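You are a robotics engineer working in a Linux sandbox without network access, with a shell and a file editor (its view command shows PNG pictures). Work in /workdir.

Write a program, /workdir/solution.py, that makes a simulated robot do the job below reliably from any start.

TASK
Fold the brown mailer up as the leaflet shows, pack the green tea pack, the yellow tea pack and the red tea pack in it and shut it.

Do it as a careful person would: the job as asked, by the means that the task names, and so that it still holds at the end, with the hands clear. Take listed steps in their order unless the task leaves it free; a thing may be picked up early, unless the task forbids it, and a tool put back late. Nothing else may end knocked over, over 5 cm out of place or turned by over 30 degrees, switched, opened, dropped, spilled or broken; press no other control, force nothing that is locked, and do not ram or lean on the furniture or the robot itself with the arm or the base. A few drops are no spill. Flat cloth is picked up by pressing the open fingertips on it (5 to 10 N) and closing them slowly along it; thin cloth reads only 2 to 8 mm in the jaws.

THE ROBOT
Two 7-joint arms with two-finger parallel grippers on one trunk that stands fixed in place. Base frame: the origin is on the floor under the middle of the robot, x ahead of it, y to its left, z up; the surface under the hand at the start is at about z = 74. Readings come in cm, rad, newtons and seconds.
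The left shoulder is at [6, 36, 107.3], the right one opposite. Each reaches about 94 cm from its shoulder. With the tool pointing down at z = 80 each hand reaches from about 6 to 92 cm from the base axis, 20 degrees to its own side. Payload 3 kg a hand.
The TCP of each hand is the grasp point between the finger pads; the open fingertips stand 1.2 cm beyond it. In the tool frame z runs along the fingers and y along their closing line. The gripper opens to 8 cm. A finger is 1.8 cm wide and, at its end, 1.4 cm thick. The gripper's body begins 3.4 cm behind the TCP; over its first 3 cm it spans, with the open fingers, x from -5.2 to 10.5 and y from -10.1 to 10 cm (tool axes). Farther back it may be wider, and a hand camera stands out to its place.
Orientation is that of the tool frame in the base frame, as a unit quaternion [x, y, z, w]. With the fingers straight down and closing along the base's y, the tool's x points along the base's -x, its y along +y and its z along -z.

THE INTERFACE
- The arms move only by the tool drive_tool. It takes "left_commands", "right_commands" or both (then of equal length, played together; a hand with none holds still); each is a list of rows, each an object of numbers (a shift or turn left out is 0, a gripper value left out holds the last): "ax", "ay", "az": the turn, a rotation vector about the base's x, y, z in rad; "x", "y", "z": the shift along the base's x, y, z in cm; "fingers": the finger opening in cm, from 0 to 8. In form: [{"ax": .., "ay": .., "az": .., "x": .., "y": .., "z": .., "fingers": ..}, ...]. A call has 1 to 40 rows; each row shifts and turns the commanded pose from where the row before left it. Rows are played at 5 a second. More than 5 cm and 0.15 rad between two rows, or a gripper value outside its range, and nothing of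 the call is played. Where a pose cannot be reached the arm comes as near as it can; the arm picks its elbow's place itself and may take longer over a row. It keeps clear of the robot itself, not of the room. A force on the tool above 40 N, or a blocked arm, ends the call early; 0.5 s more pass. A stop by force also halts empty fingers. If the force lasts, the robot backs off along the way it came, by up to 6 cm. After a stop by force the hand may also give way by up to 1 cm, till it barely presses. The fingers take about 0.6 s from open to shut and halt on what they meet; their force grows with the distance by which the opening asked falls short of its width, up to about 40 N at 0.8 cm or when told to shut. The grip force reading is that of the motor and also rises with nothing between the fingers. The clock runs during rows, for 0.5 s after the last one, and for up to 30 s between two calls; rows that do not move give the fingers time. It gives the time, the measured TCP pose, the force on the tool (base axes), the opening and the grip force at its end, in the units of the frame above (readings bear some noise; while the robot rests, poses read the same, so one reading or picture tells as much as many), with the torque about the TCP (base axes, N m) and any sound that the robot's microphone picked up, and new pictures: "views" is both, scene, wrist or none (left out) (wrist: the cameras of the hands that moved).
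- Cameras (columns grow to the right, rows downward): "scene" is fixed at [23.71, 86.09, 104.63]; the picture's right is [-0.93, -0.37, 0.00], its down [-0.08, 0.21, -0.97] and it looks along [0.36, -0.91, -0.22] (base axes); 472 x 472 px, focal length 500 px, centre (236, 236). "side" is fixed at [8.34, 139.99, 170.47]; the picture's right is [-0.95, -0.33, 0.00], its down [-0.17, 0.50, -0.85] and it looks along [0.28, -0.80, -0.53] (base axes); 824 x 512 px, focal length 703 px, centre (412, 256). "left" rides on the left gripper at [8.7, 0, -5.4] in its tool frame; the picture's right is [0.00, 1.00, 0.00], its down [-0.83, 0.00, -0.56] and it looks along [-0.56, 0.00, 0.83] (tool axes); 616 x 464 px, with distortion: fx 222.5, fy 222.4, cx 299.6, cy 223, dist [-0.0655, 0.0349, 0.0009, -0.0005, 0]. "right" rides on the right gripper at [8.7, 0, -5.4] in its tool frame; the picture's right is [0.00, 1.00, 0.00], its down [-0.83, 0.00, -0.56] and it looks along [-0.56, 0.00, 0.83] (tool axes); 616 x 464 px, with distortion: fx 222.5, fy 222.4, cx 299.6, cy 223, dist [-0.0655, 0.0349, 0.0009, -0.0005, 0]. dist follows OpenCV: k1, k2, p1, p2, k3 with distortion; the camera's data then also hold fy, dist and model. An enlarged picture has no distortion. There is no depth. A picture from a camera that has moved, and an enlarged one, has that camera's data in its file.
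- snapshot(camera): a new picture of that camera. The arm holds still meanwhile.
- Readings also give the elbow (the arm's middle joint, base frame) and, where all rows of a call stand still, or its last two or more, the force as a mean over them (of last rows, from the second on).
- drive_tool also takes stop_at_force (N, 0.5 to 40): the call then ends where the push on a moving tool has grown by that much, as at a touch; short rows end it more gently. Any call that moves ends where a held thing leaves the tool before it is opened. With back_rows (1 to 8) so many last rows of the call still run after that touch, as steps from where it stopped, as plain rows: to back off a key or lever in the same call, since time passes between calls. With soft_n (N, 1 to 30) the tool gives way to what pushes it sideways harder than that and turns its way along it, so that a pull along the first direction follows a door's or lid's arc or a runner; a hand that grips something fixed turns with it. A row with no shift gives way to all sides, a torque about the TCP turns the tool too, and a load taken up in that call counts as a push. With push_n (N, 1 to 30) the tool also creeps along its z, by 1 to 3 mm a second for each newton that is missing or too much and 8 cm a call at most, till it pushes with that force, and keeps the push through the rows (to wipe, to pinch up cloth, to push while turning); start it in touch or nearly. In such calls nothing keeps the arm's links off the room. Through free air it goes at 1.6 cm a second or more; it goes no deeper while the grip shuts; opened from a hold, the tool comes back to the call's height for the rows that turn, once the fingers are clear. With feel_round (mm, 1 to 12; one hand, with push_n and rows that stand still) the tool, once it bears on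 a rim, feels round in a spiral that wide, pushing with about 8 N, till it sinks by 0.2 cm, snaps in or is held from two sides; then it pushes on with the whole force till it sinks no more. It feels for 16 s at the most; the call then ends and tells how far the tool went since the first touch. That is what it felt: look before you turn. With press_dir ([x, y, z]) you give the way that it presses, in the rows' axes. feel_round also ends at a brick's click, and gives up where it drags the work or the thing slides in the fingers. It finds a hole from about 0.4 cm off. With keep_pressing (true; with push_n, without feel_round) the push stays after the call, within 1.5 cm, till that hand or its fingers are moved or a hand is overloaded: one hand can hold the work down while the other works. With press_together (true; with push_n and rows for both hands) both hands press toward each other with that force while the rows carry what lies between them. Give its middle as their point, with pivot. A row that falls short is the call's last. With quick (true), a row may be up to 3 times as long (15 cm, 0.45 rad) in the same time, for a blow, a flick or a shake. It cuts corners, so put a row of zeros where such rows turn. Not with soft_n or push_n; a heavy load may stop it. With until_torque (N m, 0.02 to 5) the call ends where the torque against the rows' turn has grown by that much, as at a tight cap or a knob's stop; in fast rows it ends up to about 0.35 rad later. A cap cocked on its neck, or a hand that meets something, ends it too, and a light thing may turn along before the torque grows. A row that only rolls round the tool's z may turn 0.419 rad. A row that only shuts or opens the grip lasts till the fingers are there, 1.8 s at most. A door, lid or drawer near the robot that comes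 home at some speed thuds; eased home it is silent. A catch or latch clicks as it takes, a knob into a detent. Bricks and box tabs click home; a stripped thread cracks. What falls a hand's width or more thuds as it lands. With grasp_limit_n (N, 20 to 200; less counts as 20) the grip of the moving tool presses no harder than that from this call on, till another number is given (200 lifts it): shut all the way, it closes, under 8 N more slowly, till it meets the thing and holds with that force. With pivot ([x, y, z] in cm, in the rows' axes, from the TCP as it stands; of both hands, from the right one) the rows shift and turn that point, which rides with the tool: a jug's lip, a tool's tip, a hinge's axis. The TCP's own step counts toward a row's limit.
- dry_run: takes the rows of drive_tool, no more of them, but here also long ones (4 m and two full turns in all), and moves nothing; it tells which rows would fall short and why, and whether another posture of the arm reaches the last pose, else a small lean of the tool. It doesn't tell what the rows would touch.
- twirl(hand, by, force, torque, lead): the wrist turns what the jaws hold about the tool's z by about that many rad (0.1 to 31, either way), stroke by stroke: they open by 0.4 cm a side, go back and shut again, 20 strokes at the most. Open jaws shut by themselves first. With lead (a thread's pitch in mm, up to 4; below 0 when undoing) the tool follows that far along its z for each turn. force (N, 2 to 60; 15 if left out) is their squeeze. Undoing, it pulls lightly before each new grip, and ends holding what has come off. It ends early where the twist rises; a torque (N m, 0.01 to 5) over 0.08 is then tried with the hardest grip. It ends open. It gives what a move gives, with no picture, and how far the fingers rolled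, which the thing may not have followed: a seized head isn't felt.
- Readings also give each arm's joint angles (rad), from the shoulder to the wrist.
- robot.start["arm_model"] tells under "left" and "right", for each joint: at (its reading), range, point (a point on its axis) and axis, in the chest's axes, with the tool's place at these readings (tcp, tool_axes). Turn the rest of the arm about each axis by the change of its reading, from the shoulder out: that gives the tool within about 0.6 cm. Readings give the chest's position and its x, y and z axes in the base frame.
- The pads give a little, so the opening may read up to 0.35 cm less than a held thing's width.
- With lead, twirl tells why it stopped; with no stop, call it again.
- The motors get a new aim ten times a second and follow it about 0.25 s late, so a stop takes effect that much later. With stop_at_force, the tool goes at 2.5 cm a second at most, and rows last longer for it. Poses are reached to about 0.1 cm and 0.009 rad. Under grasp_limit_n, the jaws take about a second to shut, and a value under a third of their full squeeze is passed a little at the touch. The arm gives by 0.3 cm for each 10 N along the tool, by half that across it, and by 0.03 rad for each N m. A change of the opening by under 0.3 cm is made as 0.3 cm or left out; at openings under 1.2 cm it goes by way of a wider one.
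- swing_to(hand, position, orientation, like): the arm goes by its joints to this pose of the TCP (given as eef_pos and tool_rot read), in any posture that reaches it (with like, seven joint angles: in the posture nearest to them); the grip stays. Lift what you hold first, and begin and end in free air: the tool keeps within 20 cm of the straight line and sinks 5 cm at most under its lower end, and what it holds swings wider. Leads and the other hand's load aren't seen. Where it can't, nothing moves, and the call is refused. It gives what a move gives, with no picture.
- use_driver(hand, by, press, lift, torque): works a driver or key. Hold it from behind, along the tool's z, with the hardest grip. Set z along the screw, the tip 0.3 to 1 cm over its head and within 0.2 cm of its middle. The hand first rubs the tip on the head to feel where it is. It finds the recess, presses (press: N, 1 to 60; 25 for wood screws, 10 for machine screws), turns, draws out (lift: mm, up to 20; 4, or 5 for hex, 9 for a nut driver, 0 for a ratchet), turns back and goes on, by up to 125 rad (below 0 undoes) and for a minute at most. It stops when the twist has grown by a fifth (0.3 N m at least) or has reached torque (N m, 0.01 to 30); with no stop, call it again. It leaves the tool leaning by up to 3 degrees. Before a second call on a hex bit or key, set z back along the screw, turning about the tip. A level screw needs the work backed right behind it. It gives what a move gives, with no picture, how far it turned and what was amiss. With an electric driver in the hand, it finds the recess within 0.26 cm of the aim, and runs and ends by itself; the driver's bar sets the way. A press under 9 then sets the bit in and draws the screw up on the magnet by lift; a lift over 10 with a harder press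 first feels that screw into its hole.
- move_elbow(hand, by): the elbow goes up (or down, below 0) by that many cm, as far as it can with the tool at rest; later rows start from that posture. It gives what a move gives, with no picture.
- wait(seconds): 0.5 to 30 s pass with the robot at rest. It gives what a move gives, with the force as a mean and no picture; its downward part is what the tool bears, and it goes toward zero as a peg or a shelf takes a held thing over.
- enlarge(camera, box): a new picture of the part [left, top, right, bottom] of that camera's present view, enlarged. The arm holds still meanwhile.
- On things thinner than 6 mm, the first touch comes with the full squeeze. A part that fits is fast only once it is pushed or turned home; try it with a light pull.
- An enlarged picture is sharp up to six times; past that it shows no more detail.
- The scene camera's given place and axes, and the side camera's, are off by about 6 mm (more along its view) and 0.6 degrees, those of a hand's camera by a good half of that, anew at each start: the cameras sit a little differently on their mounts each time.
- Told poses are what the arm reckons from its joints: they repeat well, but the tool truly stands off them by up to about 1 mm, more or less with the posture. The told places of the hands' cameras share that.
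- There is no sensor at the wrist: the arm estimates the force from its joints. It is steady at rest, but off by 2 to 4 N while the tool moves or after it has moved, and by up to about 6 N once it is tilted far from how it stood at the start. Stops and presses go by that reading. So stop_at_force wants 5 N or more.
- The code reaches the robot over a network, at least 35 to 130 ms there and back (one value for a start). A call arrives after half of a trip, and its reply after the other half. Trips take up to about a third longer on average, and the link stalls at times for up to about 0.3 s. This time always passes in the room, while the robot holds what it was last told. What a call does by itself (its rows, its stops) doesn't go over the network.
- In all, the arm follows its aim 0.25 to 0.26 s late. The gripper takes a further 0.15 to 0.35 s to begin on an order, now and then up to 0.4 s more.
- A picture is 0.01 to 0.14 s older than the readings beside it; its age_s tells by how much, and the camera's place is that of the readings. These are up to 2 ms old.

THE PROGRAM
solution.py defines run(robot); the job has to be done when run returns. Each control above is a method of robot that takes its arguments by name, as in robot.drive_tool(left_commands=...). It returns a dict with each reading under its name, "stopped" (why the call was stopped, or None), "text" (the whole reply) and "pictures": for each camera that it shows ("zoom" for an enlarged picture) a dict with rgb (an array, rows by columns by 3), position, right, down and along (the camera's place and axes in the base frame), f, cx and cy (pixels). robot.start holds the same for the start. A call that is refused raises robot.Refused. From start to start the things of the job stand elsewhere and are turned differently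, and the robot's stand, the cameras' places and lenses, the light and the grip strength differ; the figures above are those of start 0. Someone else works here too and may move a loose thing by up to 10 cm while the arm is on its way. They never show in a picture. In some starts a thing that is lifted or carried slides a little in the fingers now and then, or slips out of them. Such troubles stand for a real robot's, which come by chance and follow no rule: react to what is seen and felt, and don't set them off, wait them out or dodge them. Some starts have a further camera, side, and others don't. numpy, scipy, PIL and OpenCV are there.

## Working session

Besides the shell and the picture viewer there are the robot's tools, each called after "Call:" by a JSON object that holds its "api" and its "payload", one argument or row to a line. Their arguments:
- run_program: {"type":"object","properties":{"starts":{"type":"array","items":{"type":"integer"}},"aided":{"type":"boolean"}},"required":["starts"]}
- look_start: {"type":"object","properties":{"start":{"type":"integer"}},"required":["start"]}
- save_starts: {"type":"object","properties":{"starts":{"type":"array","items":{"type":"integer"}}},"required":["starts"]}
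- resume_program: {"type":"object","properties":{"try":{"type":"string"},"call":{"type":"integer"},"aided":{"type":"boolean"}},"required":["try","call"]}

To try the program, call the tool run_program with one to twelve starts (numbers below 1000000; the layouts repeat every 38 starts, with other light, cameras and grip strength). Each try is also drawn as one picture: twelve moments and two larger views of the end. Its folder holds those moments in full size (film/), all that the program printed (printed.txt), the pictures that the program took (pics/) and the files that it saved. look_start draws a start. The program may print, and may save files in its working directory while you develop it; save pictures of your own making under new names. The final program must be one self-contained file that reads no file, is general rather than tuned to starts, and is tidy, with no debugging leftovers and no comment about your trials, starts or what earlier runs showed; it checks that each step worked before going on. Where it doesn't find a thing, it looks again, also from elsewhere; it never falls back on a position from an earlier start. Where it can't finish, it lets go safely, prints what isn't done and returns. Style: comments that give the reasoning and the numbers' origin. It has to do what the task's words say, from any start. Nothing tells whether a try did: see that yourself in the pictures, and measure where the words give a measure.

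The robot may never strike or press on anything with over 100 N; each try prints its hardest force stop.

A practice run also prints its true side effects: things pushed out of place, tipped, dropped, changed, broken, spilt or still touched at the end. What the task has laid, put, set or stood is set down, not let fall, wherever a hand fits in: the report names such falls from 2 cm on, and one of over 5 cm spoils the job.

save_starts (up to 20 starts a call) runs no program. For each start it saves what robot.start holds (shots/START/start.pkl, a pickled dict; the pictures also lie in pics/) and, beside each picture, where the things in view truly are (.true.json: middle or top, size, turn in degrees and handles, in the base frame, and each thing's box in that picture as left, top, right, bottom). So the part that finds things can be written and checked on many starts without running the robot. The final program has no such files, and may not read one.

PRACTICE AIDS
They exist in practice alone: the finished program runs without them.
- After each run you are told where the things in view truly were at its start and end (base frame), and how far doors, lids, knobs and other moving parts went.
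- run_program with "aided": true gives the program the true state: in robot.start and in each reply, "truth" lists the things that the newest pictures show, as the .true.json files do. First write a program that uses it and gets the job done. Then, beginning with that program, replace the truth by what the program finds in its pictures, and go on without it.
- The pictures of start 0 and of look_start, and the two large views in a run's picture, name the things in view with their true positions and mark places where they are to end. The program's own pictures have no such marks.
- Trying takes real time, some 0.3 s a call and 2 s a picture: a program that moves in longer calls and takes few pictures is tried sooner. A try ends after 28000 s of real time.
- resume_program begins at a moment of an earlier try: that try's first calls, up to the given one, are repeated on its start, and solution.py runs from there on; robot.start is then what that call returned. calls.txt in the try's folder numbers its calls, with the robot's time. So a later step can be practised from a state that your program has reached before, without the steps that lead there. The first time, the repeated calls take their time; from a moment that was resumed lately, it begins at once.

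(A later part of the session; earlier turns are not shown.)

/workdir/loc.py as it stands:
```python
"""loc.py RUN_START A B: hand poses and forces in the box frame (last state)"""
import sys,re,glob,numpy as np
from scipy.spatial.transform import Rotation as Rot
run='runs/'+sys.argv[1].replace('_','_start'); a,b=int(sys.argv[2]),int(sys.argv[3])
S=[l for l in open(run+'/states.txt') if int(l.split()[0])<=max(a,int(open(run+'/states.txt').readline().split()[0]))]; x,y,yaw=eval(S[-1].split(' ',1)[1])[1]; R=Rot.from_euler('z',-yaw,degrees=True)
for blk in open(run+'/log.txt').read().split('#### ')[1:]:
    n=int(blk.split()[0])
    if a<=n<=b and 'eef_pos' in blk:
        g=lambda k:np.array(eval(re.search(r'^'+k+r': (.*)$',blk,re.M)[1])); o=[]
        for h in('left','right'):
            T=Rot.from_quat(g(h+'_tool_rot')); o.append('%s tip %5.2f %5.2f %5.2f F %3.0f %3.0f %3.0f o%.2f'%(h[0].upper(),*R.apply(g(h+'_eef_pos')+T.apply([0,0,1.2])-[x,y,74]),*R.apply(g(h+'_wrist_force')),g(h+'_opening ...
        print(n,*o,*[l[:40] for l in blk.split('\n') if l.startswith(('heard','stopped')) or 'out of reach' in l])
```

Call:
{"api": "run_program", "payload": {
  "starts": [50,52,54,57,63,64],
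  "aided": true
}}

```text
start 50: the program ran to its end; ended at 975 s after 490 calls; force stops 0; side effects: none; picture: runs/122_start50/film.png
truly, at the start (base frame, cm): brown mailer middle [61.3, 6.9, 74.1], turned -63.0 degrees; green tea pack middle [80.8, 35.6, 75.5], turned 84.0 degrees; brown mailer inside top [61.7, 7.1, 74.3], turned -63.0 degrees; yellow tea pack middle [56.1, -28.2, 75.5], turned 88.0 degrees; red tea pack middle [57.0, -21.4, 75.5], turned 88.0 degrees; brown mailer left inner wall middle [52.5, 24.0, 74.1], turned to 0.0 degrees (shut 90.0, open 0.0); brown mailer left wall top middle [54.0, 21.1, 74.1], turned to 0.0 degrees (shut 90.0, open 0.0); brown mailer left outer wall middle [55.4, 18.3, 74.1], turned to -0.0 degrees (shut 90.0, open 0.0); brown mailer left front ear middle [48.0, 13.7, 74.1], turned to -0.0 degrees (shut 90.0, open 0.0); brown mailer left back ear middle [63.4, 21.7, 74.1], turned to 0.0 degrees (shut 90.0, open 0.0); brown mailer front wall middle [53.5, 2.9, 74.1], turned to 0.0 degrees (shut 90.0, open 0.0); brown mailer back wall middle [69.1, 11.0, 74.1], turned to -0.0 degrees (shut 90.0, open 0.0); brown mailer left lid wing middle [71.9, 24.7, 74.1], turned to 0.0 degrees (shut 90.0, open 0.0); brown mailer right front ear middle [59.2, -7.8, 74.1], turned to -0.0 degrees (shut 90.0, open 0.0); brown mailer right inner wall middle [70.2, -10.1, 74.1], turned to 0.0 degrees (shut 90.0, open 0.0); brown mailer right wall top middle [68.7, -7.2, 74.1], turned to 0.0 degrees (shut 90.0, open 0.0)
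truly, at the end (base frame, cm): brown mailer middle [54.1, -0.1, 74.1], turned -103.0 degrees; green tea pack middle [55.5, 5.8, 75.8], turned 77.0 degrees; brown mailer inside top [54.5, -0.2, 74.3], turned -103.0 degrees; yellow tea pack middle [54.4, 1.8, 75.8], turned 76.0 degrees; red tea pack middle [53.0, -4.1, 75.8], turned 77.0 degrees; brown mailer right wall top middle [51.9, -9.3, 80.0], turned to 87.3 degrees (shut 90.0, open 0.0); brown mailer left wall top middle [56.3, 9.2, 80.0], turned to 88.4 degrees (shut 90.0, open 0.0); brown mailer right outer wall middle [51.8, -9.6, 77.1], turned to 89.5 degrees (shut 90.0, open 0.0); brown mailer left front ear middle [53.1, 10.0, 77.0], turned to 89.5 degrees (shut 90.0, open 0.0); brown mailer right back ear middle [55.0, -10.1, 76.9], turned to 89.5 degrees (shut 90.0, open 0.0); brown mailer right lid wing middle [52.1, -8.4, 77.6], turned to 94.2 degrees (shut 90.0, open 0.0); brown mailer right inner wall middle [52.0, -8.9, 77.1], turned to 92.0 degrees (shut 90.0, open 0.0); brown mailer right front ear middle [48.6, -8.5, 77.0], turned to 89.5 degrees (shut 90.0, open 0.0); brown mailer left outer wall middle [56.4, 9.5, 77.1], turned to 89.5 degrees (shut 90.0, open 0.0); brown mailer left lid wing middle [56.1, 8.4, 77.6], turned to 91.1 degrees (shut 90.0, open 0.0); brown mailer left inner wall middle [56.2, 8.8, 77.1], turned to 90.8 degrees (shut 90.0, open 0.0)
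truly, parts that move: brown mailer left inner wall turns from 90 (shut) to 0 (open) degrees: 0 at the start, 0 to 107.5 on the way, 90.8 at the end; brown mailer left wall top turns from 90 (shut) to 0 (open) degrees: 0 at the start, 0 to 98.2 on the way, 88.4 at the end; brown mailer left outer wall turns from 90 (shut) to 0 (open) degrees: -0 at the start, -0 to 90 on the way, 89.5 at the end; brown mailer left front ear turns from 90 (shut) to 0 (open) degrees: -0 at the start, -0.8 to 157.7 on the way, 89.5 at the end; brown mailer left back ear turns from 90 (shut) to 0 (open) degrees: 0 at the start, 0 to 159.3 on the way, 89.5 at the end; brown mailer front wall turns from 90 (shut) to 0 (open) degrees: 0 at the start, -0.1 to 91.9 on the way, 89.2 at the end; brown mailer back wall turns from 90 (shut) to 0 (open) degrees: -0 at the start, -0 to 91.3 on the way, 91.2 at the end; brown mailer left lid wing turns from 90 (shut) to 0 (open) degrees: 0 at the start, 0 to 155.4 on the way, 91.1 at the end
Trying again, as stopped in row 11 (left hand): the held thing left the tool; the commanded pose is now the measured one.
done 490

start 52: the program ran to its end; ended at 966 s after 458 calls; force stops 0; side effects: none; picture: runs/122_start52/film.png
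truly, at the start (base frame, cm): brown mailer middle [48.5, 5.3, 74.1], turned -79.0 degrees; green tea pack middle [55.4, 38.1, 75.5], turned 157.0 degrees; brown mailer inside top [48.9, 5.4, 74.3], turned -79.0 degrees; yellow tea pack middle [67.5, -29.4, 75.5], turned -40.0 degrees; red tea pack middle [49.3, -30.8, 75.5], turned -65.0 degrees; brown mailer left inner wall middle [44.8, 24.1, 74.1], turned to 0.0 degrees (shut 90.0, open 0.0); brown mailer left wall top middle [45.4, 21.0, 74.1], turned to 0.0 degrees (shut 90.0, open 0.0); brown mailer left outer wall middle [46.1, 17.8, 74.1], turned to -0.0 degrees (shut 90.0, open 0.0); brown mailer left back ear middle [54.7, 18.8, 74.1], turned to 0.0 degrees (shut 90.0, open 0.0); brown mailer left front ear middle [37.7, 15.5, 74.1], turned to -0.0 degrees (shut 90.0, open 0.0); brown mailer left lid wing middle [63.7, 19.3, 74.1], turned to 0.0 degrees (shut 90.0, open 0.0); brown mailer back wall middle [57.2, 7.0, 74.1], turned to -0.0 degrees (shut 90.0, open 0.0); brown mailer lid middle [65.7, 8.7, 74.1], turned to -0.0 degrees (shut 90.0, open 0.0); brown mailer front wall middle [39.9, 3.6, 74.1], turned to 0.0 degrees (shut 90.0, open 0.0); brown mailer tuck flap middle [73.8, 10.3, 74.1], turned to -0.0 degrees (shut 90.0, open 0.0); brown mailer right inner wall middle [52.3, -13.5, 74.1], turned to 0.0 degrees (shut 90.0, open 0.0)
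truly, at the end (base frame, cm): brown mailer middle [53.1, -0.3, 74.1], turned -102.0 degrees; green tea pack middle [54.1, 5.7, 75.8], turned -102.0 degrees; brown mailer inside top [53.5, -0.4, 74.3], turned -102.0 degrees; yellow tea pack middle [53.3, 1.6, 75.8], turned -102.0 degrees; red tea pack middle [51.8, -4.4, 75.8], turned -102.0 degrees; brown mailer right wall top middle [51.2, -9.6, 80.0], turned to 89.2 degrees (shut 90.0, open 0.0); brown mailer left wall top middle [55.1, 9.0, 80.0], turned to 88.9 degrees (shut 90.0, open 0.0); brown mailer right outer wall middle [51.1, -10.0, 77.1], turned to 89.5 degrees (shut 90.0, open 0.0); brown mailer right lid wing middle [51.3, -8.7, 77.7], turned to 92.2 degrees (shut 90.0, open 0.0); brown mailer right back ear middle [54.3, -10.3, 76.9], turned to 89.5 degrees (shut 90.0, open 0.0); brown mailer left front ear middle [51.8, 9.7, 77.0], turned to 89.5 degrees (shut 90.0, open 0.0); brown mailer right inner wall middle [51.3, -9.3, 77.1], turned to 90.1 degrees (shut 90.0, open 0.0); brown mailer right front ear middle [47.9, -8.9, 77.0], turned to 89.5 degrees (shut 90.0, open 0.0); brown mailer left outer wall middle [55.1, 9.3, 77.1], turned to 89.5 degrees (shut 90.0, open 0.0); brown mailer left lid wing middle [54.9, 8.1, 77.7], turned to 92.5 degrees (shut 90.0, open 0.0); brown mailer left inner wall middle [55.0, 8.6, 77.1], turned to 90.4 degrees (shut 90.0, open 0.0)
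truly, parts that move: brown mailer left inner wall turns from 90 (shut) to 0 (open) degrees: 0 at the start, 0 to 110.3 on the way, 90.4 at the end; brown mailer left wall top turns from 90 (shut) to 0 (open) degrees: 0 at the start, 0 to 99.2 on the way, 88.9 at the end; brown mailer left outer wall turns from 90 (shut) to 0 (open) degrees: -0 at the start, -0 to 90.5 on the way, 89.5 at the end; brown mailer left back ear turns from 90 (shut) to 0 (open) degrees: 0 at the start, 0 to 158.5 on the way, 89.5 at the end; brown mailer left front ear turns from 90 (shut) to 0 (open) degrees: -0 at the start, -0 to 157.5 on the way, 89.5 at the end; brown mailer left lid wing turns from 90 (shut) to 0 (open) degrees: 0 at the start, 0 to 157.9 on the way, 92.5 at the end; brown mailer back wall turns from 90 (shut) to 0 (open) degrees: -0 at the start, -0 to 91.3 on the way, 91.2 at the end; brown mailer lid turns from 90 (shut) to 0 (open) degrees: -0 at the start, -1.2 to 90.4 on the way, 90.4 at the end
Trying again, as the right hand has not got the red pack.
done 458

start 54: the program ran to its end; ended at 911 s after 446 calls; force stops 0; side effects: none; picture: runs/122_start54/film.png
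truly, at the start (base frame, cm): brown mailer middle [58.0, -5.7, 74.1], turned 42.0 degrees; green tea pack middle [60.2, 28.7, 75.5], turned -18.0 degrees; brown mailer inside top [57.8, -5.4, 74.3], turned 42.0 degrees; yellow tea pack middle [47.9, -35.2, 75.5], turned 132.0 degrees; red tea pack middle [61.1, -38.3, 75.5], turned 17.0 degrees; brown mailer left front ear middle [54.8, -20.2, 74.1], turned to -0.0 degrees (shut 90.0, open 0.0); brown mailer left inner wall middle [43.8, -18.5, 74.1], turned to 0.0 degrees (shut 90.0, open 0.0); brown mailer left wall top middle [46.1, -16.4, 74.1], turned to 0.0 degrees (shut 90.0, open 0.0); brown mailer left outer wall middle [48.5, -14.2, 74.1], turned to -0.0 degrees (shut 90.0, open 0.0); brown mailer right lid wing middle [54.4, 14.6, 74.1], turned to 0.0 degrees (shut 90.0, open 0.0); brown mailer lid middle [46.4, 7.3, 74.1], turned to -0.0 degrees (shut 90.0, open 0.0); brown mailer right back ear middle [61.2, 8.9, 74.1], turned to 0.0 degrees (shut 90.0, open 0.0); brown mailer tuck flap middle [40.8, 13.5, 74.1], turned to -0.0 degrees (shut 90.0, open 0.0); brown mailer back wall middle [52.1, 0.9, 74.1], turned to -0.0 degrees (shut 90.0, open 0.0); brown mailer front wall middle [63.9, -12.2, 74.1], turned to 0.0 degrees (shut 90.0, open 0.0); brown mailer left back ear middle [43.2, -7.3, 74.1], turned to 0.0 degrees (shut 90.0, open 0.0)
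truly, at the end (base frame, cm): brown mailer middle [53.2, -0.1, 74.1], turned -105.0 degrees; green tea pack middle [54.7, 5.7, 75.8], turned 75.0 degrees; brown mailer inside top [53.6, -0.2, 74.3], turned -105.0 degrees; yellow tea pack middle [53.4, 1.7, 75.8], turned 75.0 degrees; red tea pack middle [51.8, -4.2, 75.8], turned -105.0 degrees; brown mailer right wall top middle [50.8, -9.3, 80.0], turned to 88.9 degrees (shut 90.0, open 0.0); brown mailer left wall top middle [55.6, 9.1, 80.0], turned to 87.9 degrees (shut 90.0, open 0.0); brown mailer right outer wall middle [50.7, -9.7, 77.1], turned to 89.5 degrees (shut 90.0, open 0.0); brown mailer left front ear middle [52.4, 9.9, 77.0], turned to 89.5 degrees (shut 90.0, open 0.0); brown mailer right back ear middle [53.9, -10.1, 76.9], turned to 89.5 degrees (shut 90.0, open 0.0); brown mailer right lid wing middle [51.0, -8.5, 77.7], turned to 90.9 degrees (shut 90.0, open 0.0); brown mailer right inner wall middle [50.9, -9.0, 77.1], turned to 90.4 degrees (shut 90.0, open 0.0); brown mailer right front ear middle [47.6, -8.5, 77.0], turned to 89.5 degrees (shut 90.0, open 0.0); brown mailer left outer wall middle [55.7, 9.4, 77.1], turned to 89.5 degrees (shut 90.0, open 0.0); brown mailer left lid wing middle [55.4, 8.2, 77.7], turned to 92.4 degrees (shut 90.0, open 0.0); brown mailer left inner wall middle [55.5, 8.7, 77.1], turned to 91.4 degrees (shut 90.0, open 0.0)
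truly, parts that move: brown mailer left front ear turns from 90 (shut) to 0 (open) degrees: -0 at the start, -1.1 to 157.8 on the way, 89.5 at the end; brown mailer left inner wall turns from 90 (shut) to 0 (open) degrees: 0 at the start, 0 to 107.8 on the way, 91.4 at the end; brown mailer left wall top turns from 90 (shut) to 0 (open) degrees: 0 at the start, 0 to 90.7 on the way, 87.9 at the end; brown mailer left outer wall turns from 90 (shut) to 0 (open) degrees: -0 at the start, -0 to 89.9 on the way, 89.5 at the end; brown mailer right lid wing turns from 90 (shut) to 0 (open) degrees: 0 at the start, 0 to 155.4 on the way, 90.9 at the end; brown mailer lid turns from 90 (shut) to 0 (open) degrees: -0 at the start, -1.7 to 90.1 on the way, 90.1 at the end; brown mailer right back ear turns from 90 (shut) to 0 (open) degrees: 0 at the start, 0 to 158.7 on the way, 89.5 at the end; brown mailer tuck flap turns from 90 (shut) to 0 (open) degrees: -0 at the start, -0.5 to 109.3 on the way, 89.5 at the end
done 446

start 57: the program ran to its end; ended at 882 s after 437 calls; force stops 0; side effects: none; picture: runs/122_start57/film.png
truly, at the start (base frame, cm): brown mailer middle [55.9, 17.3, 74.1], turned -164.0 degrees; green tea pack middle [57.4, 39.3, 75.5], turned 122.0 degrees; brown mailer inside top [56.0, 16.9, 74.3], turned -164.0 degrees; yellow tea pack middle [64.3, -35.4, 75.5], turned 2.0 degrees; red tea pack middle [51.2, -23.9, 75.5], turned 66.0 degrees; brown mailer right front ear middle [41.8, 22.3, 74.1], turned to -0.0 degrees (shut 90.0, open 0.0); brown mailer front wall middle [53.5, 25.7, 74.1], turned to 0.0 degrees (shut 90.0, open 0.0); brown mailer right outer wall middle [43.6, 13.8, 74.1], turned to -0.0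 degrees (shut 90.0, open 0.0); brown mailer right wall top middle [40.5, 12.9, 74.1], turned to 0.0 degrees (shut 90.0, open 0.0); brown mailer right inner wall middle [37.4, 12.0, 74.1], turned to 0.0 degrees (shut 90.0, open 0.0); brown mailer left front ear middle [65.1, 29.0, 74.1], turned to -0.0 degrees (shut 90.0, open 0.0); brown mailer right back ear middle [46.6, 5.6, 74.1], turned to 0.0 degrees (shut 90.0, open 0.0); brown mailer back wall middle [58.3, 8.8, 74.1], turned to -0.0 degrees (shut 90.0, open 0.0); brown mailer left outer wall middle [68.1, 20.8, 74.1], turned to -0.0 degrees (shut 90.0, open 0.0); brown mailer tuck flap middle [62.9, -7.4, 74.1], turned to -0.0 degrees (shut 90.0, open 0.0); brown mailer left wall top middle [71.2, 21.7, 74.1], turned to 0.0 degrees (shut 90.0, open 0.0)
truly, at the end (base frame, cm): brown mailer middle [53.3, -0.4, 74.1], turned -105.0 degrees; green tea pack middle [54.7, 5.4, 75.8], turned 75.0 degrees; brown mailer inside top [53.7, -0.5, 74.3], turned -105.0 degrees; yellow tea pack middle [53.6, 1.5, 75.8], turned -105.0 degrees; red tea pack middle [52.0, -4.3, 75.8], turned 75.0 degrees; brown mailer right wall top middle [50.8, -9.6, 80.0], turned to 89.0 degrees (shut 90.0, open 0.0); brown mailer left wall top middle [55.7, 8.8, 80.0], turned to 88.3 degrees (shut 90.0, open 0.0); brown mailer right outer wall middle [50.7, -9.9, 77.1], turned to 89.5 degrees (shut 90.0, open 0.0); brown mailer right back ear middle [54.0, -10.4, 76.9], turned to 89.5 degrees (shut 90.0, open 0.0); brown mailer right lid wing middle [51.0, -8.7, 77.7], turned to 92.5 degrees (shut 90.0, open 0.0); brown mailer right inner wall middle [50.9, -9.2, 77.1], turned to 90.3 degrees (shut 90.0, open 0.0); brown mailer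 left front ear middle [52.5, 9.7, 77.0], turned to 89.5 degrees (shut 90.0, open 0.0); brown mailer right front ear middle [47.6, -8.7, 77.0], turned to 89.5 degrees (shut 90.0, open 0.0); brown mailer left outer wall middle [55.8, 9.2, 77.1], turned to 89.5 degrees (shut 90.0, open 0.0); brown mailer left lid wing middle [55.5, 7.9, 77.7], turned to 93.8 degrees (shut 90.0, open 0.0); brown mailer left inner wall middle [55.6, 8.5, 77.1], turned to 91.0 degrees (shut 90.0, open 0.0)
truly, parts that move: brown mailer right front ear turns from 90 (shut) to 0 (open) degrees: -0 at the start, -0 to 156.1 on the way, 89.5 at the end; brown mailer front wall turns from 90 (shut) to 0 (open) degrees: 0 at the start, 0 to 91.9 on the way, 89.2 at the end; brown mailer right outer wall turns from 90 (shut) to 0 (open) degrees: -0 at the start, -0.1 to 90.3 on the way, 89.5 at the end; brown mailer right wall top turns from 90 (shut) to 0 (open) degrees: 0 at the start, 0 to 90.4 on the way, 89 at the end; brown mailer right inner wall turns from 90 (shut) to 0 (open) degrees: 0 at the start, 0 to 111.5 on the way, 90.3 at the end; brown mailer left front ear turns from 90 (shut) to 0 (open) degrees: -0 at the start, -1 to 157.5 on the way, 89.5 at the end; brown mailer right back ear turns from 90 (shut) to 0 (open) degrees: 0 at the start, 0 to 153.8 on the way, 89.5 at the end; brown mailer back wall turns from 90 (shut) to 0 (open) degrees: -0 at the start, -0.1 to 91.3 on the way, 91.2 at the end
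done 437

start 63: the program ran to its end; ended at 864 s after 424 calls; force stops 0; side effects: none; picture: runs/122_start63/film.png
truly, at the start (base frame, cm): brown mailer middle [67.9, 4.2, 74.1], turned 43.0 degrees; green tea pack middle [77.0, 38.4, 75.5], turned 80.0 degrees; brown mailer inside top [67.6, 4.5, 74.3], turned 43.0 degrees; yellow tea pack middle [74.7, -24.5, 75.5], turned -57.0 degrees; red tea pack middle [65.8, -36.4, 75.5], turned -91.0 degrees; brown mailer right lid wing middle [63.7, 24.4, 74.1], turned to 0.0 degrees (shut 90.0, open 0.0); brown mailer tuck flap middle [50.2, 22.8, 74.1], turned to -0.0 degrees (shut 90.0, open 0.0); brown mailer lid middle [55.9, 16.8, 74.1], turned to -0.0 degrees (shut 90.0, open 0.0); brown mailer right back ear middle [70.7, 18.8, 74.1], turned to 0.0 degrees (shut 90.0, open 0.0); brown mailer back wall middle [61.8, 10.6, 74.1], turned to -0.0 degrees (shut 90.0, open 0.0); brown mailer left lid wing middle [48.0, 9.5, 74.1], turned to 0.0 degrees (shut 90.0, open 0.0); brown mailer left front ear middle [65.1, -10.4, 74.1], turned to -0.0 degrees (shut 90.0, open 0.0); brown mailer right outer wall middle [77.2, 13.0, 74.1], turned to -0.0 degrees (shut 90.0, open 0.0); brown mailer right wall top middle [79.5, 15.2, 74.1], turned to 0.0 degrees (shut 90.0, open 0.0); brown mailer left back ear middle [53.2, 2.1, 74.1], turned to 0.0 degrees (shut 90.0, open 0.0); brown mailer left inner wall middle [54.0, -9.0, 74.1], turned to 0.0 degrees (shut 90.0, open 0.0)
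truly, at the end (base frame, cm): brown mailer middle [58.9, -0.3, 74.1], turned -107.0 degrees; green tea pack middle [60.8, 5.2, 75.8], turned 73.0 degrees; brown mailer inside top [59.3, -0.4, 74.3], turned -107.0 degrees; yellow tea pack middle [59.3, 1.5, 75.8], turned -107.0 degrees; red tea pack middle [57.7, -4.3, 75.8], turned -107.0 degrees; brown mailer right wall top middle [56.2, -9.4, 80.0], turned to 87.7 degrees (shut 90.0, open 0.0); brown mailer left wall top middle [61.6, 8.8, 80.0], turned to 88.5 degrees (shut 90.0, open 0.0); brown mailer right outer wall middle [56.1, -9.7, 77.1], turned to 89.5 degrees (shut 90.0, open 0.0); brown mailer right lid wing middle [56.4, -8.5, 77.6], turned to 93.7 degrees (shut 90.0, open 0.0); brown mailer right front ear middle [53.0, -8.4, 77.0], turned to 89.5 degrees (shut 90.0, open 0.0); brown mailer right inner wall middle [56.3, -9.0, 77.1], turned to 91.6 degrees (shut 90.0, open 0.0); brown mailer right back ear middle [59.3, -10.3, 76.9], turned to 89.5 degrees (shut 90.0, open 0.0); brown mailer left front ear middle [58.4, 9.8, 77.0], turned to 89.5 degrees (shut 90.0, open 0.0); brown mailer left outer wall middle [61.7, 9.2, 77.1], turned to 89.5 degrees (shut 90.0, open 0.0); brown mailer left lid wing middle [61.3, 8.0, 77.6], turned to 92.5 degrees (shut 90.0, open 0.0); brown mailer left inner wall middle [61.5, 8.5, 77.1], turned to 90.8 degrees (shut 90.0, open 0.0)
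truly, parts that move: brown mailer right lid wing turns from 90 (shut) to 0 (open) degrees: 0 at the start, 0 to 159.9 on the way, 93.7 at the end; brown mailer tuck flap turns from 90 (shut) to 0 (open) degrees: -0 at the start, -0.1 to 112.8 on the way, 89 at the end; brown mailer lid turns from 90 (shut) to 0 (open) degrees: -0 at the start, -1.7 to 90.6 on the way, 90.6 at the end; brown mailer right back ear turns from 90 (shut) to 0 (open) degrees: 0 at the start, 0 to 156.4 on the way, 89.5 at the end; brown mailer back wall turns from 90 (shut) to 0 (open) degrees: -0 at the start, -0.1 to 91.3 on the way, 91.2 at the end; brown mailer left lid wing turns from 90 (shut) to 0 (open) degrees: 0 at the start, 0 to 158 on the way, 92.5 at the end; brown mailer left front ear turns from 90 (shut) to 0 (open) degrees: -0 at the start, -1.4 to 157.3 on the way, 89.5 at the end; brown mailer right outer wall turns from 90 (shut) to 0 (open) degrees: -0 at the start, -0 to 90.3 on the way, 89.5 at the end
done 424

start 64: the program ran to its end; ended at 911 s after 458 calls; force stops 0; side effects: none; picture: runs/122_start64/film.png
truly, at the start (base frame, cm): brown mailer middle [59.0, -10.0, 74.1], turned -91.0 degrees; green tea pack middle [79.3, 19.6, 75.5], turned -99.0 degrees; brown mailer inside top [59.4, -10.0, 74.3], turned -91.0 degrees; yellow tea pack middle [70.9, -37.1, 75.5], turned 90.0 degrees; red tea pack middle [87.6, -27.3, 75.5], turned 176.0 degrees; brown mailer left inner wall middle [59.3, 9.1, 74.1], turned to 0.0 degrees (shut 90.0, open 0.0); brown mailer right inner wall middle [58.8, -29.2, 74.1], turned to 0.0 degrees (shut 90.0, open 0.0); brown mailer left wall top middle [59.2, 5.9, 74.1], turned to 0.0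 degrees (shut 90.0, open 0.0); brown mailer left outer wall middle [59.2, 2.7, 74.1], turned to -0.0 degrees (shut 90.0, open 0.0); brown mailer right wall top middle [58.8, -26.0, 74.1], turned to 0.0 degrees (shut 90.0, open 0.0); brown mailer left back ear middle [67.8, 2.0, 74.1], turned to 0.0 degrees (shut 90.0, open 0.0); brown mailer right outer wall middle [58.9, -22.8, 74.1], turned to -0.0 degrees (shut 90.0, open 0.0); brown mailer left front ear middle [50.5, 2.2, 74.1], turned to -0.0 degrees (shut 90.0, open 0.0); brown mailer right front ear middle [50.2, -22.0, 74.1], turned to -0.0 degrees (shut 90.0, open 0.0); brown mailer right back ear middle [67.6, -22.2, 74.1], turned to 0.0 degrees (shut 90.0, open 0.0); brown mailer left lid wing middle [76.7, 0.6, 74.1], turned to 0.0 degrees (shut 90.0, open 0.0)
truly, at the end (base frame, cm): brown mailer middle [59.3, -0.6, 74.1], turned -105.0 degrees; green tea pack middle [60.7, 5.1, 75.8], turned -105.0 degrees; brown mailer inside top [59.7, -0.7, 74.3], turned -105.0 degrees; yellow tea pack middle [59.8, 1.1, 75.8], turned 74.0 degrees; red tea pack middle [58.2, -4.6, 75.8], turned 75.0 degrees; brown mailer right wall top middle [56.8, -9.8, 80.0], turned to 87.4 degrees (shut 90.0, open 0.0); brown mailer right outer wall middle [56.7, -10.1, 77.1], turned to 89.5 degrees (shut 90.0, open 0.0); brown mailer left wall top middle [61.8, 8.6, 80.0], turned to 89.2 degrees (shut 90.0, open 0.0); brown mailer right front ear middle [53.6, -8.9, 77.0], turned to 89.5 degrees (shut 90.0, open 0.0); brown mailer right lid wing middle [57.0, -8.9, 77.7], turned to 92.4 degrees (shut 90.0, open 0.0); brown mailer right inner wall middle [56.9, -9.4, 77.1], turned to 91.9 degrees (shut 90.0, open 0.0);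 brown mailer right back ear middle [59.9, -10.6, 76.9], turned to 89.5 degrees (shut 90.0, open 0.0); brown mailer left front ear middle [58.5, 9.4, 77.0], turned to 89.5 degrees (shut 90.0, open 0.0); brown mailer left outer wall middle [61.8, 8.9, 77.1], turned to 89.5 degrees (shut 90.0, open 0.0); brown mailer left lid wing middle [61.5, 7.7, 77.7], turned to 91.8 degrees (shut 90.0, open 0.0); brown mailer left inner wall middle [61.7, 8.2, 77.1], turned to 90.1 degrees (shut 90.0, open 0.0)
truly, parts that move: brown mailer left inner wall turns from 90 (shut) to 0 (open) degrees: 0 at the start, 0 to 105.2 on the way, 90.1 at the end; brown mailer right inner wall turns from 90 (shut) to 0 (open) degrees: 0 at the start, 0 to 111.6 on the way, 91.9 at the end; brown mailer left wall top turns from 90 (shut) to 0 (open) degrees: 0 at the start, 0 to 98 on the way, 89.2 at the end; brown mailer left outer wall turns from 90 (shut) to 0 (open) degrees: -0 at the start, -0 to 90.2 on the way, 89.5 at the end; brown mailer right wall top turns from 90 (shut) to 0 (open) degrees: 0 at the start, 0 to 89 on the way, 87.4 at the end; brown mailer left back ear turns from 90 (shut) to 0 (open) degrees: 0 at the start, 0 to 158.4 on the way, 89.5 at the end; brown mailer right outer wall turns from 90 (shut) to 0 (open) degrees: -0 at the start, -0 to 90.3 on the way, 89.5 at the end; brown mailer left front ear turns from 90 (shut) to 0 (open) degrees: -0 at the start, -1.3 to 158.3 on the way, 89.5 at the end
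done 458
```

```bash
cd /workdir && python nv.py 122 | cut -c1-500
```

```text
## 122_start50 (45,92,-55,69) 18:asy 38:asr 59:ear 88:slide 109:ear 138:ear 167:walls 200:roll1 215:lock1 cc 226 top88 bw88 226:ch 236:ear4 246:roll- 261:lock- cc 271 top88 bw87 285:ing !293 (left): the held thing left the tool 293:LET_GO 303:ing 327:iny 357:inr 383:wing1 RLW=94 409:wing- 435:t1 455:t2 471:shut lid90 lid90
## 122_start52 (35,83,-55,69) 14:asr 21:LET_GO 27:asr 44:ear 69:slide 86:ear 111:ear 136:walls 169:roll1 184:lock1 cc 209 top90 bw86 209:ch 219:ear4 229:roll- 244:lock- cc 261 top89 bw87 271:ing 295:iny 325:inr 351:wing1 377:wing- 403:t1 423:t2 439:shut lid90 lid90
## 122_start54 (40,89,-70,54) 15:asy 31:asg 48:ear 73:slide 89:ear 114:ear 139:walls 172:roll1 187:lock1 cc 198 top89 bw88 198:ch 208:ear4 218:roll- 233:lock- cc 243 top88 bw88 253:ing 277:iny 313:inr 339:wing1 365:wing- 391:t1 411:t2 427:shut lid90 lid90
## 122_start57 (35,85,-54,69) 14:asg 30:asr 46:ear 70:slide 87:ear 112:ear 137:walls 170:roll1 185:lock1 cc 196 top90 bw88 196:ch 206:ear4 216:roll- 231:lock- cc 241 top88 bw87 251:ing 274:iny 304:inr 330:wing1 356:wing- LLW=94 382:t1 402:t2 418:shut lid90 lid90
## 122_start63 (50,100,-60,64) 15:asy 31:ear 56:slide 73:ear RFE=94 98:ear 123:walls 156:roll1 171:lock1 cc 182 top88 bw86 182:ch 192:ear4 202:roll- 217:lock- cc 227 top89 bw87 237:ing 261:iny 291:inr 317:wing1 RLW=94 343:wing- 369:t1 389:t2 405:shut lid90 lid90
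## 122_start64 (50,98,-65,59) 15:asy 31:asr 48:asg 64:ear 90:slide 107:ear 132:ear 157:walls 190:roll1 205:lock1 cc 216 top88 bw87 216:ch 226:ear4 236:roll- 251:lock- cc 261 top89 bw87 271:ing 295:iny 325:inr 351:wing1 377:wing- 403:t1 423:t2 439:shut lid90 lid90
```

```bash
cd /workdir && python loc.py 122_52 183 208 | cut -c1-118; python loc.py 122_52 244 260 | cut -c1-118;  python loc.py 122_50 291 293 | cut -c1-60; sed -n 291,293p runs/122_start50/calls.txt
```

```text
183 L tip -8.81 -5.72  1.39 F  -3  -2   7 o0.28 R tip  9.26 -0.42  6.07 F  -1  -0   4 o5.98
184 L tip -8.80 -5.72  1.39 F  -3  -2   7 o0.28 R tip  9.40 -0.45  2.62 F  -2  -2   3 o6.00
185 L tip -8.77 -5.72  1.39 F  -2  -2   7 o0.28 R tip  9.37 -0.44  2.12 F  -2  -0   2 o5.99
186 L tip -8.58 -5.72  1.42 F   3   2   3 o0.28 R tip  9.30 -0.51  2.16 F  -2  -3   3 o1.72
187 L tip -8.60 -5.76  1.30 F   3   3  -1 o0.28 R tip  9.28 -0.53  2.07 F   1  -6  32 o1.63
188 L tip -8.74 -5.73  1.45 F   0  -0   5 o0.28 R tip  9.33 -0.60  2.24 F  -4  -2  -1 o1.67
189 L tip -8.67 -5.76  1.46 F   4   1   4 o0.28 R tip  9.33 -0.50  1.96 F  -5  -0  -2 o1.70
190 L tip -8.46 -5.79  1.46 F   7   1   2 o0.28 R tip  9.86 -0.63  2.02 F -11  -2  -0 o1.81
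191 L tip -8.49 -5.81  1.28 F   6   0  -1 o0.28 R tip  9.78 -0.57  1.59 F  -6  -5  28 o1.75
192 L tip -8.49 -5.91  1.28 F   8   4   1 o0.28 R tip  9.77 -0.57  1.59 F  -6  -5  28 o1.76
193 L tip -8.67 -5.96  1.29 F   2   1   2 o0.28 R tip  9.37 -0.47  1.95 F  -2  -1  -2 o1.67
194 L tip -8.80 -5.97  1.30 F  -1  -2   4 o0.28 R tip  9.48 -0.47  1.96 F   1   1   0 o1.02
195 L tip -8.81 -5.97  1.30 F  -1  -1   3 o0.28 R tip  9.51 -0.47  1.62 F   4  -2  21 o1.01
196 L tip -8.70 -5.98  1.29 F   2  -1   5 o0.28 R tip  9.50 -0.48  1.62 F  -4   0  -1 o1.63
197 L tip -8.69 -5.97  1.29 F   2  -1   5 o0.28 R tip  9.34 -0.52  1.93 F  -2   1   0 o1.64
198 L tip -8.50 -5.93  1.28 F   6  -0   5 o0.28 R tip  9.82 -0.57  1.98 F  -9  -2  -1 o1.72
199 L tip -8.49 -5.93  1.28 F   6   1   2 o0.28 R tip  9.75 -0.50  1.61 F  -7  -5  35 o1.67
200 L tip -8.70 -5.95  1.29 F   1  -0   3 o0.28 R tip  9.36 -0.46  1.93 F  -2  -1  -1 o1.64
201 L tip -8.82 -5.94  1.29 F  -3  -1   4 o0.28 R tip  9.51 -0.43  1.92 F   0  -1  -1 o0.98
202 L tip -8.87 -5.94  1.29 F  -4  -2   3 o0.28 R tip  9.48 -0.44  1.54 F   3  -1  20 o0.94
203 L tip -8.82 -5.93  1.29 F  -2   0   4 o0.28 R tip  9.51 -0.44  1.54 F  -1   1   0 o1.64 heard: click, click
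204 L tip -8.81 -5.93  1.29 F  -2   0   4 o0.28 R tip  9.33 -0.56  1.91 F  -2  -1   1 o1.64
205 L tip -8.60 -5.93  1.28 F   3   1   2 o0.28 R tip 10.13 -0.56  1.97 F  -5  -1  -3 o1.72
206 L tip -8.59 -5.92  1.27 F   3   3   1 o0.28 R tip 10.10 -0.54  1.38 F  -5  -4  31 o1.66
207 L tip -8.75 -5.93  1.28 F  -1  -1   2 o0.28 R tip  9.36 -0.43  1.88 F   0  -0  -1 o1.64
208 L tip -8.75 -5.93  1.28 F  -0  -1   2 o0.28 R tip  9.36 -0.43  1.88 F   0  -0  -1 o6.02
244 L tip -9.42 -0.58  2.70 F   1   2   3 o5.98 R tip  6.99 -5.95  2.74 F  -5  -1   0 o0.28
245 L tip -9.43 -0.59  2.24 F   0  -0   4 o5.98 R tip  7.01 -5.94  2.73 F  -5  -1   0 o0.28
246 L tip -9.30 -0.60  2.26 F   2   1   2 o1.58 R tip  6.94 -5.97  2.69 F  -6  -1   0 o0.28
247 L tip -9.28 -0.56  2.23 F  -2  -7  29 o1.54 R tip  6.95 -5.95  2.70 F  -6   1   0 o0.28
248 L tip -9.33 -0.56  2.24 F   1   2  -1 o1.64 R tip  7.03 -5.98  2.75 F  -4  -2   1 o0.28
249 L tip -9.39 -0.59  2.15 F   2   0   0 o1.64 R tip  7.01 -5.96  2.75 F  -4  -1   0 o0.28
250 L tip -9.99 -0.57  2.11 F   5  -0   1 o1.72 R tip  6.93 -5.92  2.74 F  -6  -2   1 o0.28
251 L tip -9.93 -0.52  1.62 F   2  -8  22 o1.66 R tip  6.95 -5.94  2.72 F  -6  -1   1 o0.28
252 L tip -9.34 -0.51  2.07 F   1   2  -2 o1.64 R tip  7.02 -5.94  2.74 F  -3  -2   1 o0.28
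253 L tip -9.48 -0.50  2.05 F  -3   2  -2 o0.92 R tip  7.12 -5.97  2.73 F  -0  -3   1 o0.28
254 L tip -9.47 -0.43  1.52 F  -6   0  15 o0.94 R tip  7.11 -5.96  2.75 F   0  -2   1 o0.28 heard: click, click
255 L tip -9.51 -0.42  1.54 F  -0   0  -0 o1.64 R tip  7.02 -5.94  2.74 F  -4  -1  -1 o0.28
256 L tip -9.38 -0.51  2.10 F   0   1  -2 o1.64 R tip  7.02 -5.95  2.74 F  -3  -1  -0 o0.28
257 L tip -9.94 -0.48  2.10 F   4   1  -1 o1.68 R tip  6.98 -5.95  2.74 F  -6  -1  -0 o0.28
258 L tip -9.86 -0.43  1.41 F   3  -4  26 o1.64 R tip  7.00 -5.97  2.74 F  -5  -0  -0 o0.28
259 L tip -9.30 -0.41  2.06 F   1   0  -2 o1.64 R tip  7.02 -5.96  2.74 F  -2  -2   0 o0.28
260 L tip -9.30 -0.42  2.05 F   1   0  -2 o5.99 R tip  7.02 -5.95  2.74 F  -2  -2   0 o0.28
291 L tip -40.95 19.43  1.59 F   2   1   0 o3.85 R tip 31.60
292 L tip -40.96 19.46  6.07 F   1   0   1 o3.81 R tip 31.60
293 L tip -28.93  4.97  6.05 F   2   0  -1 o0.00 R tip 31.58
291 581.0 s drive_tool
292 582.2 s drive_tool
293 584.9 s drive_tool
```

```bash
cd /workdir && ls && wc -l p?.py && cat mk && cat p1.py
```

```text
avg.npy
core.py
cs.py
ctl.py
dev.py
e.py
e_ch.py
e_lock.py
e_scan.py
e_show.py
e_sq.py
e_sq2.py
e_tab.py
f2.py
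f3.py
fake.py
fl.py
kin.py
lg.py
lib0.py
links.py
loc.py
log.txt
m1.png
m2.png
mk
model.py
mont.py
nv.py
old
p1.py
p2.py
p3.py
p4.py
p5.py
p6.py
pics
pm.py
runs
rv.py
scan.py
see.py
shots
solution.py
stages.py
stages_063.py
start0
summ.py
t.py
t2.py
t3.py
t_all.py
vis.py
  188 p1.py
  183 p2.py
  196 p3.py
  171 p4.py
  308 p5.py
  406 p6.py
    6 pm.py
 1458 total
#!/bin/bash
# mk            final program ; mk dev [e.py]   with instrumentation ; mk res RUN CALL [e.py]  resume build
cd /workdir; cat p1.py p2.py p3.py p4.py p5.py p6.py > solution.py
if [ "$1" = dev ]; then echo "STATE=None" >> solution.py; cat dev.py $2 >> solution.py; fi
if [ "$1" = res ]; then cat model.py >> solution.py; python - $2 $3 >> solution.py <<'P'
import sys,glob
L=[l for l in open(glob.glob('runs/%s*'%sys.argv[1])[0]+'/states.txt') if int(l.split()[0])<=int(sys.argv[2])]
print('STATE=%s; N0=%s'%(L[-1].split(' ',1)[1].strip(),sys.argv[2]))
P
cat dev.py $4 >> solution.py; fi
"""Fold the mailer from its flat blank, pack the three tea packs in it and shut it.

The hand cameras find everything by laying a jointed model of the mailer on the
outline of its colour. The work then goes: packs out of the way, blank slid to where
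both arms reach it, ears, front and back wall, side walls with their tabs, packs,
wings, tuck and lid. A crease keeps about 58 % of the angle it was held at, so
whatever has to stand by itself is overbent first.

Lengths are in cm, angles in degrees and forces in N.
"""
from collections import Counter
from contextlib import suppress
from functools import partial
from itertools import product

import cv2
import numpy as np
from scipy.ndimage import map_coordinates
from scipy.optimize import brentq, least_squares
from scipy.spatial.transform import Rotation as Rot

HANDS = ('left', 'right')
TABLE = 74.0
EX, EY, EZ = np.eye(3)

# The gripper. Where the robot's description has no figure, it is read off the pictures.
TIP = np.array([0, 0, 1.2])     # middle of the fingertips in the tool frame
FINGER = 1.35                   # thickness of a fingertip
PALM = 4.6                      # from the fingertips to the gripper's body
NEAREST, REACH = 35, 77         # level distances from the shoulder that suit the fingers straight down

# The mailer, measured on top views of the blank. Its frame has the origin under the
# middle of the floor, X along the long side and Y toward the lid.
HALF = 0.15                     # half the card's thickness
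SIDE_X, WALL_Y = 9.83, 5.91     # creases round the floor
EAR_X, EAR_LENGTH = 9.48, 5.47  # the ears' creases, and from there to their ends
SIDE_LENGTH = 12.07             # outer wall, top strip and inner wall lying flat
WING_X = 8.72                   # the wings' creases
LID_LENGTH, TUCK_LENGTH = 11.44, 5.16
LID_HINGE = np.array([0, WALL_Y, 5.94])             # with the back wall upright
BLANK_MIDDLE, BLANK_RADIUS = (0, 4.9, 0), 24.4      # the circle round the flat blank

PACKS = ('green', 'yellow', 'red')
PACK_SIZE = (4.0, 7.6, 3.0)


class Trouble(Exception):
    """A step did not work out; the text says how."""


# ---------------------------------------------------------------- geometry

def vec(*v):
    return np.array(v, float)


def unit(v):
    return np.asarray(v, float) / np.linalg.norm(v)


def sind(a):
    return np.sin(np.radians(a))


def cosd(a):
    return np.cos(np.radians(a))


def wrap(a):
    return (a + 180) % 360 - 180


def turn(axis, angle):
    return Rot.from_rotvec(unit(axis) * np.radians(angle))


def steps(a, b, size):
    return np.linspace(a, b, 1 + max(1, int(np.ceil(abs(b - a) / size))))


def path(*stops, size=3):
    """Tuples on the straight legs between these, without the first."""
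    stops = np.array(stops, float)
    return [a + (b - a) * t for a, b in zip(stops, stops[1:])
            for t in steps(0, 1, size / max(1e-3, abs(b - a).max()))[1:]]


def to_segment(p, a, b):
    """Distance, seen from above, of a point from the segment a-b."""
    p, d = np.subtract(p[:2], a[:2]), np.subtract(b[:2], a[:2])
    return np.linalg.norm(p - d * np.clip(p @ d / max(d @ d, 1e-9), 0, 1))


def tool(camera, lean=0, toward=None):
    """Fingers down with the hand's camera on this side; then the wrist leans that way, or toward."""
    x = unit(camera)
    upright = Rot.from_matrix(np.c_[x, np.cross(x, EZ), -EZ])
    return turn(np.cross(EZ, camera if toward is None else toward), lean) * upright


def hand_at(side):
    """The hand that works on the mailer's right (+1) or left (-1) side."""
    return 'right' if side > 0 else 'left'


def other(hand):
    return 'right' if hand == 'left' else 'left'


class Frame:
    def __init__(self, origin, rotation):
        self.p, self.R = np.asarray(origin, float), rotation

    @staticmethod
    def flat(x, y, yaw):
        return Frame((x, y, TABLE), turn(EZ, yaw))

    @property
    def yaw(self):
        x = self.R.apply(EX)
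        return np.degrees(np.arctan2(x[1], x[0]))

    def __call__(self, points):
        return self.p + self.R.apply(points)

    def local(self, points):
        return self.R.inv().apply(points - self.p)

    def about(self, point, axis, angle):
        R = self.R * turn(axis, angle)
        return Frame(self(point) - R.apply(point), R)

    def at(self, point, R, tool_point=TIP, opening=None):
        """The waypoint that brings a point of the tool to a point of this frame."""
        R = self.R * R
        return self(point) - R.apply(tool_point), R, opening


ORIGIN = Frame((0, 0, 0), Rot.identity())


def wall_frame(F, sy, angle):
    """The front (-1) or back (+1) wall raised from flat."""
    return F.about((0, sy * WALL_Y, HALF), sy * EX, angle)


def mailer(angles):
    """The mailer's panels, each a frame and the corners of a convex slab in it.

    A crease that is not in angles lies flat.
    """
    panels = []

    def add(F, outline, sx=1, sy=1):
        panels.append((F, vec(*[(sx * x, sy * y, z) for x, y in outline for z in (0, 2 * HALF)])))

    def both(half):
        return half + [(-x, y) for x, y in half]

    def fold(F, crease, side, x):
        return F.about((side * x, 0, HALF), -side * EY, angles.get(crease, 0))

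    walls = {sy: wall_frame(ORIGIN, sy, angles.get(('wall', sy), 0)) for sy in (-1, 1)}
    lid = walls[1].about((0, 11.7, HALF), EX, angles.get('lid', 0))
    tuck = lid.about((0, 23.14, HALF), EX, angles.get('tuck', 0))
    add(ORIGIN, both([(SIDE_X, -WALL_Y), (SIDE_X, WALL_Y)]))
    add(lid, both([(WING_X, 11.7), (WING_X, 23.14)]))
    add(tuck, both([(8.2, 23.14), (8.15, 26.5), (7.75, 27.45), (7.1, 28.05), (6, 28.3)]))
    for s in (-1, 1):
        add(walls[s], both([(EAR_X, WALL_Y), (EAR_X, 11.7)]), 1, s)
        for sy in (-1, 1):
            add(fold(walls[sy], ('ear', s, sy), s, EAR_X),
                [(EAR_X, 6.15), (14.95, 6.15), (14.95, 9.9), (12.5, 11.3), (EAR_X, 11.45)], s, sy)
        add(fold(lid, ('wing', s), s, WING_X),
            [(WING_X, 12), (10.2, 12.6), (11.2, 13.4), (12.4, 15), (13.5, 16.8), (13.5, 20.8), (WING_X, 22.5)], s)
        F = ORIGIN
        for name, x0, y0, x1, y1 in (('outer', SIDE_X, 6, 15.63, 6), ('top', 15.63, 5.55, 16.31, 5.55),
                                     ('inner', 16.31, 5.55, 21.95, 5.3)):
            F = fold(F, (name, s), s, x0)
            add(F, [(x0, -y0), (x0, y0), (x1, -y1), (x1, y1)], s)
    return panels


def block(size):
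    """A pack as a model of one slab; its sizes take the place of the angles."""
    return [(ORIGIN, vec(*product((-0.5, 0.5), (-0.5, 0.5), (0, 1))) * [size[k] for k in 'xyz'])]
```

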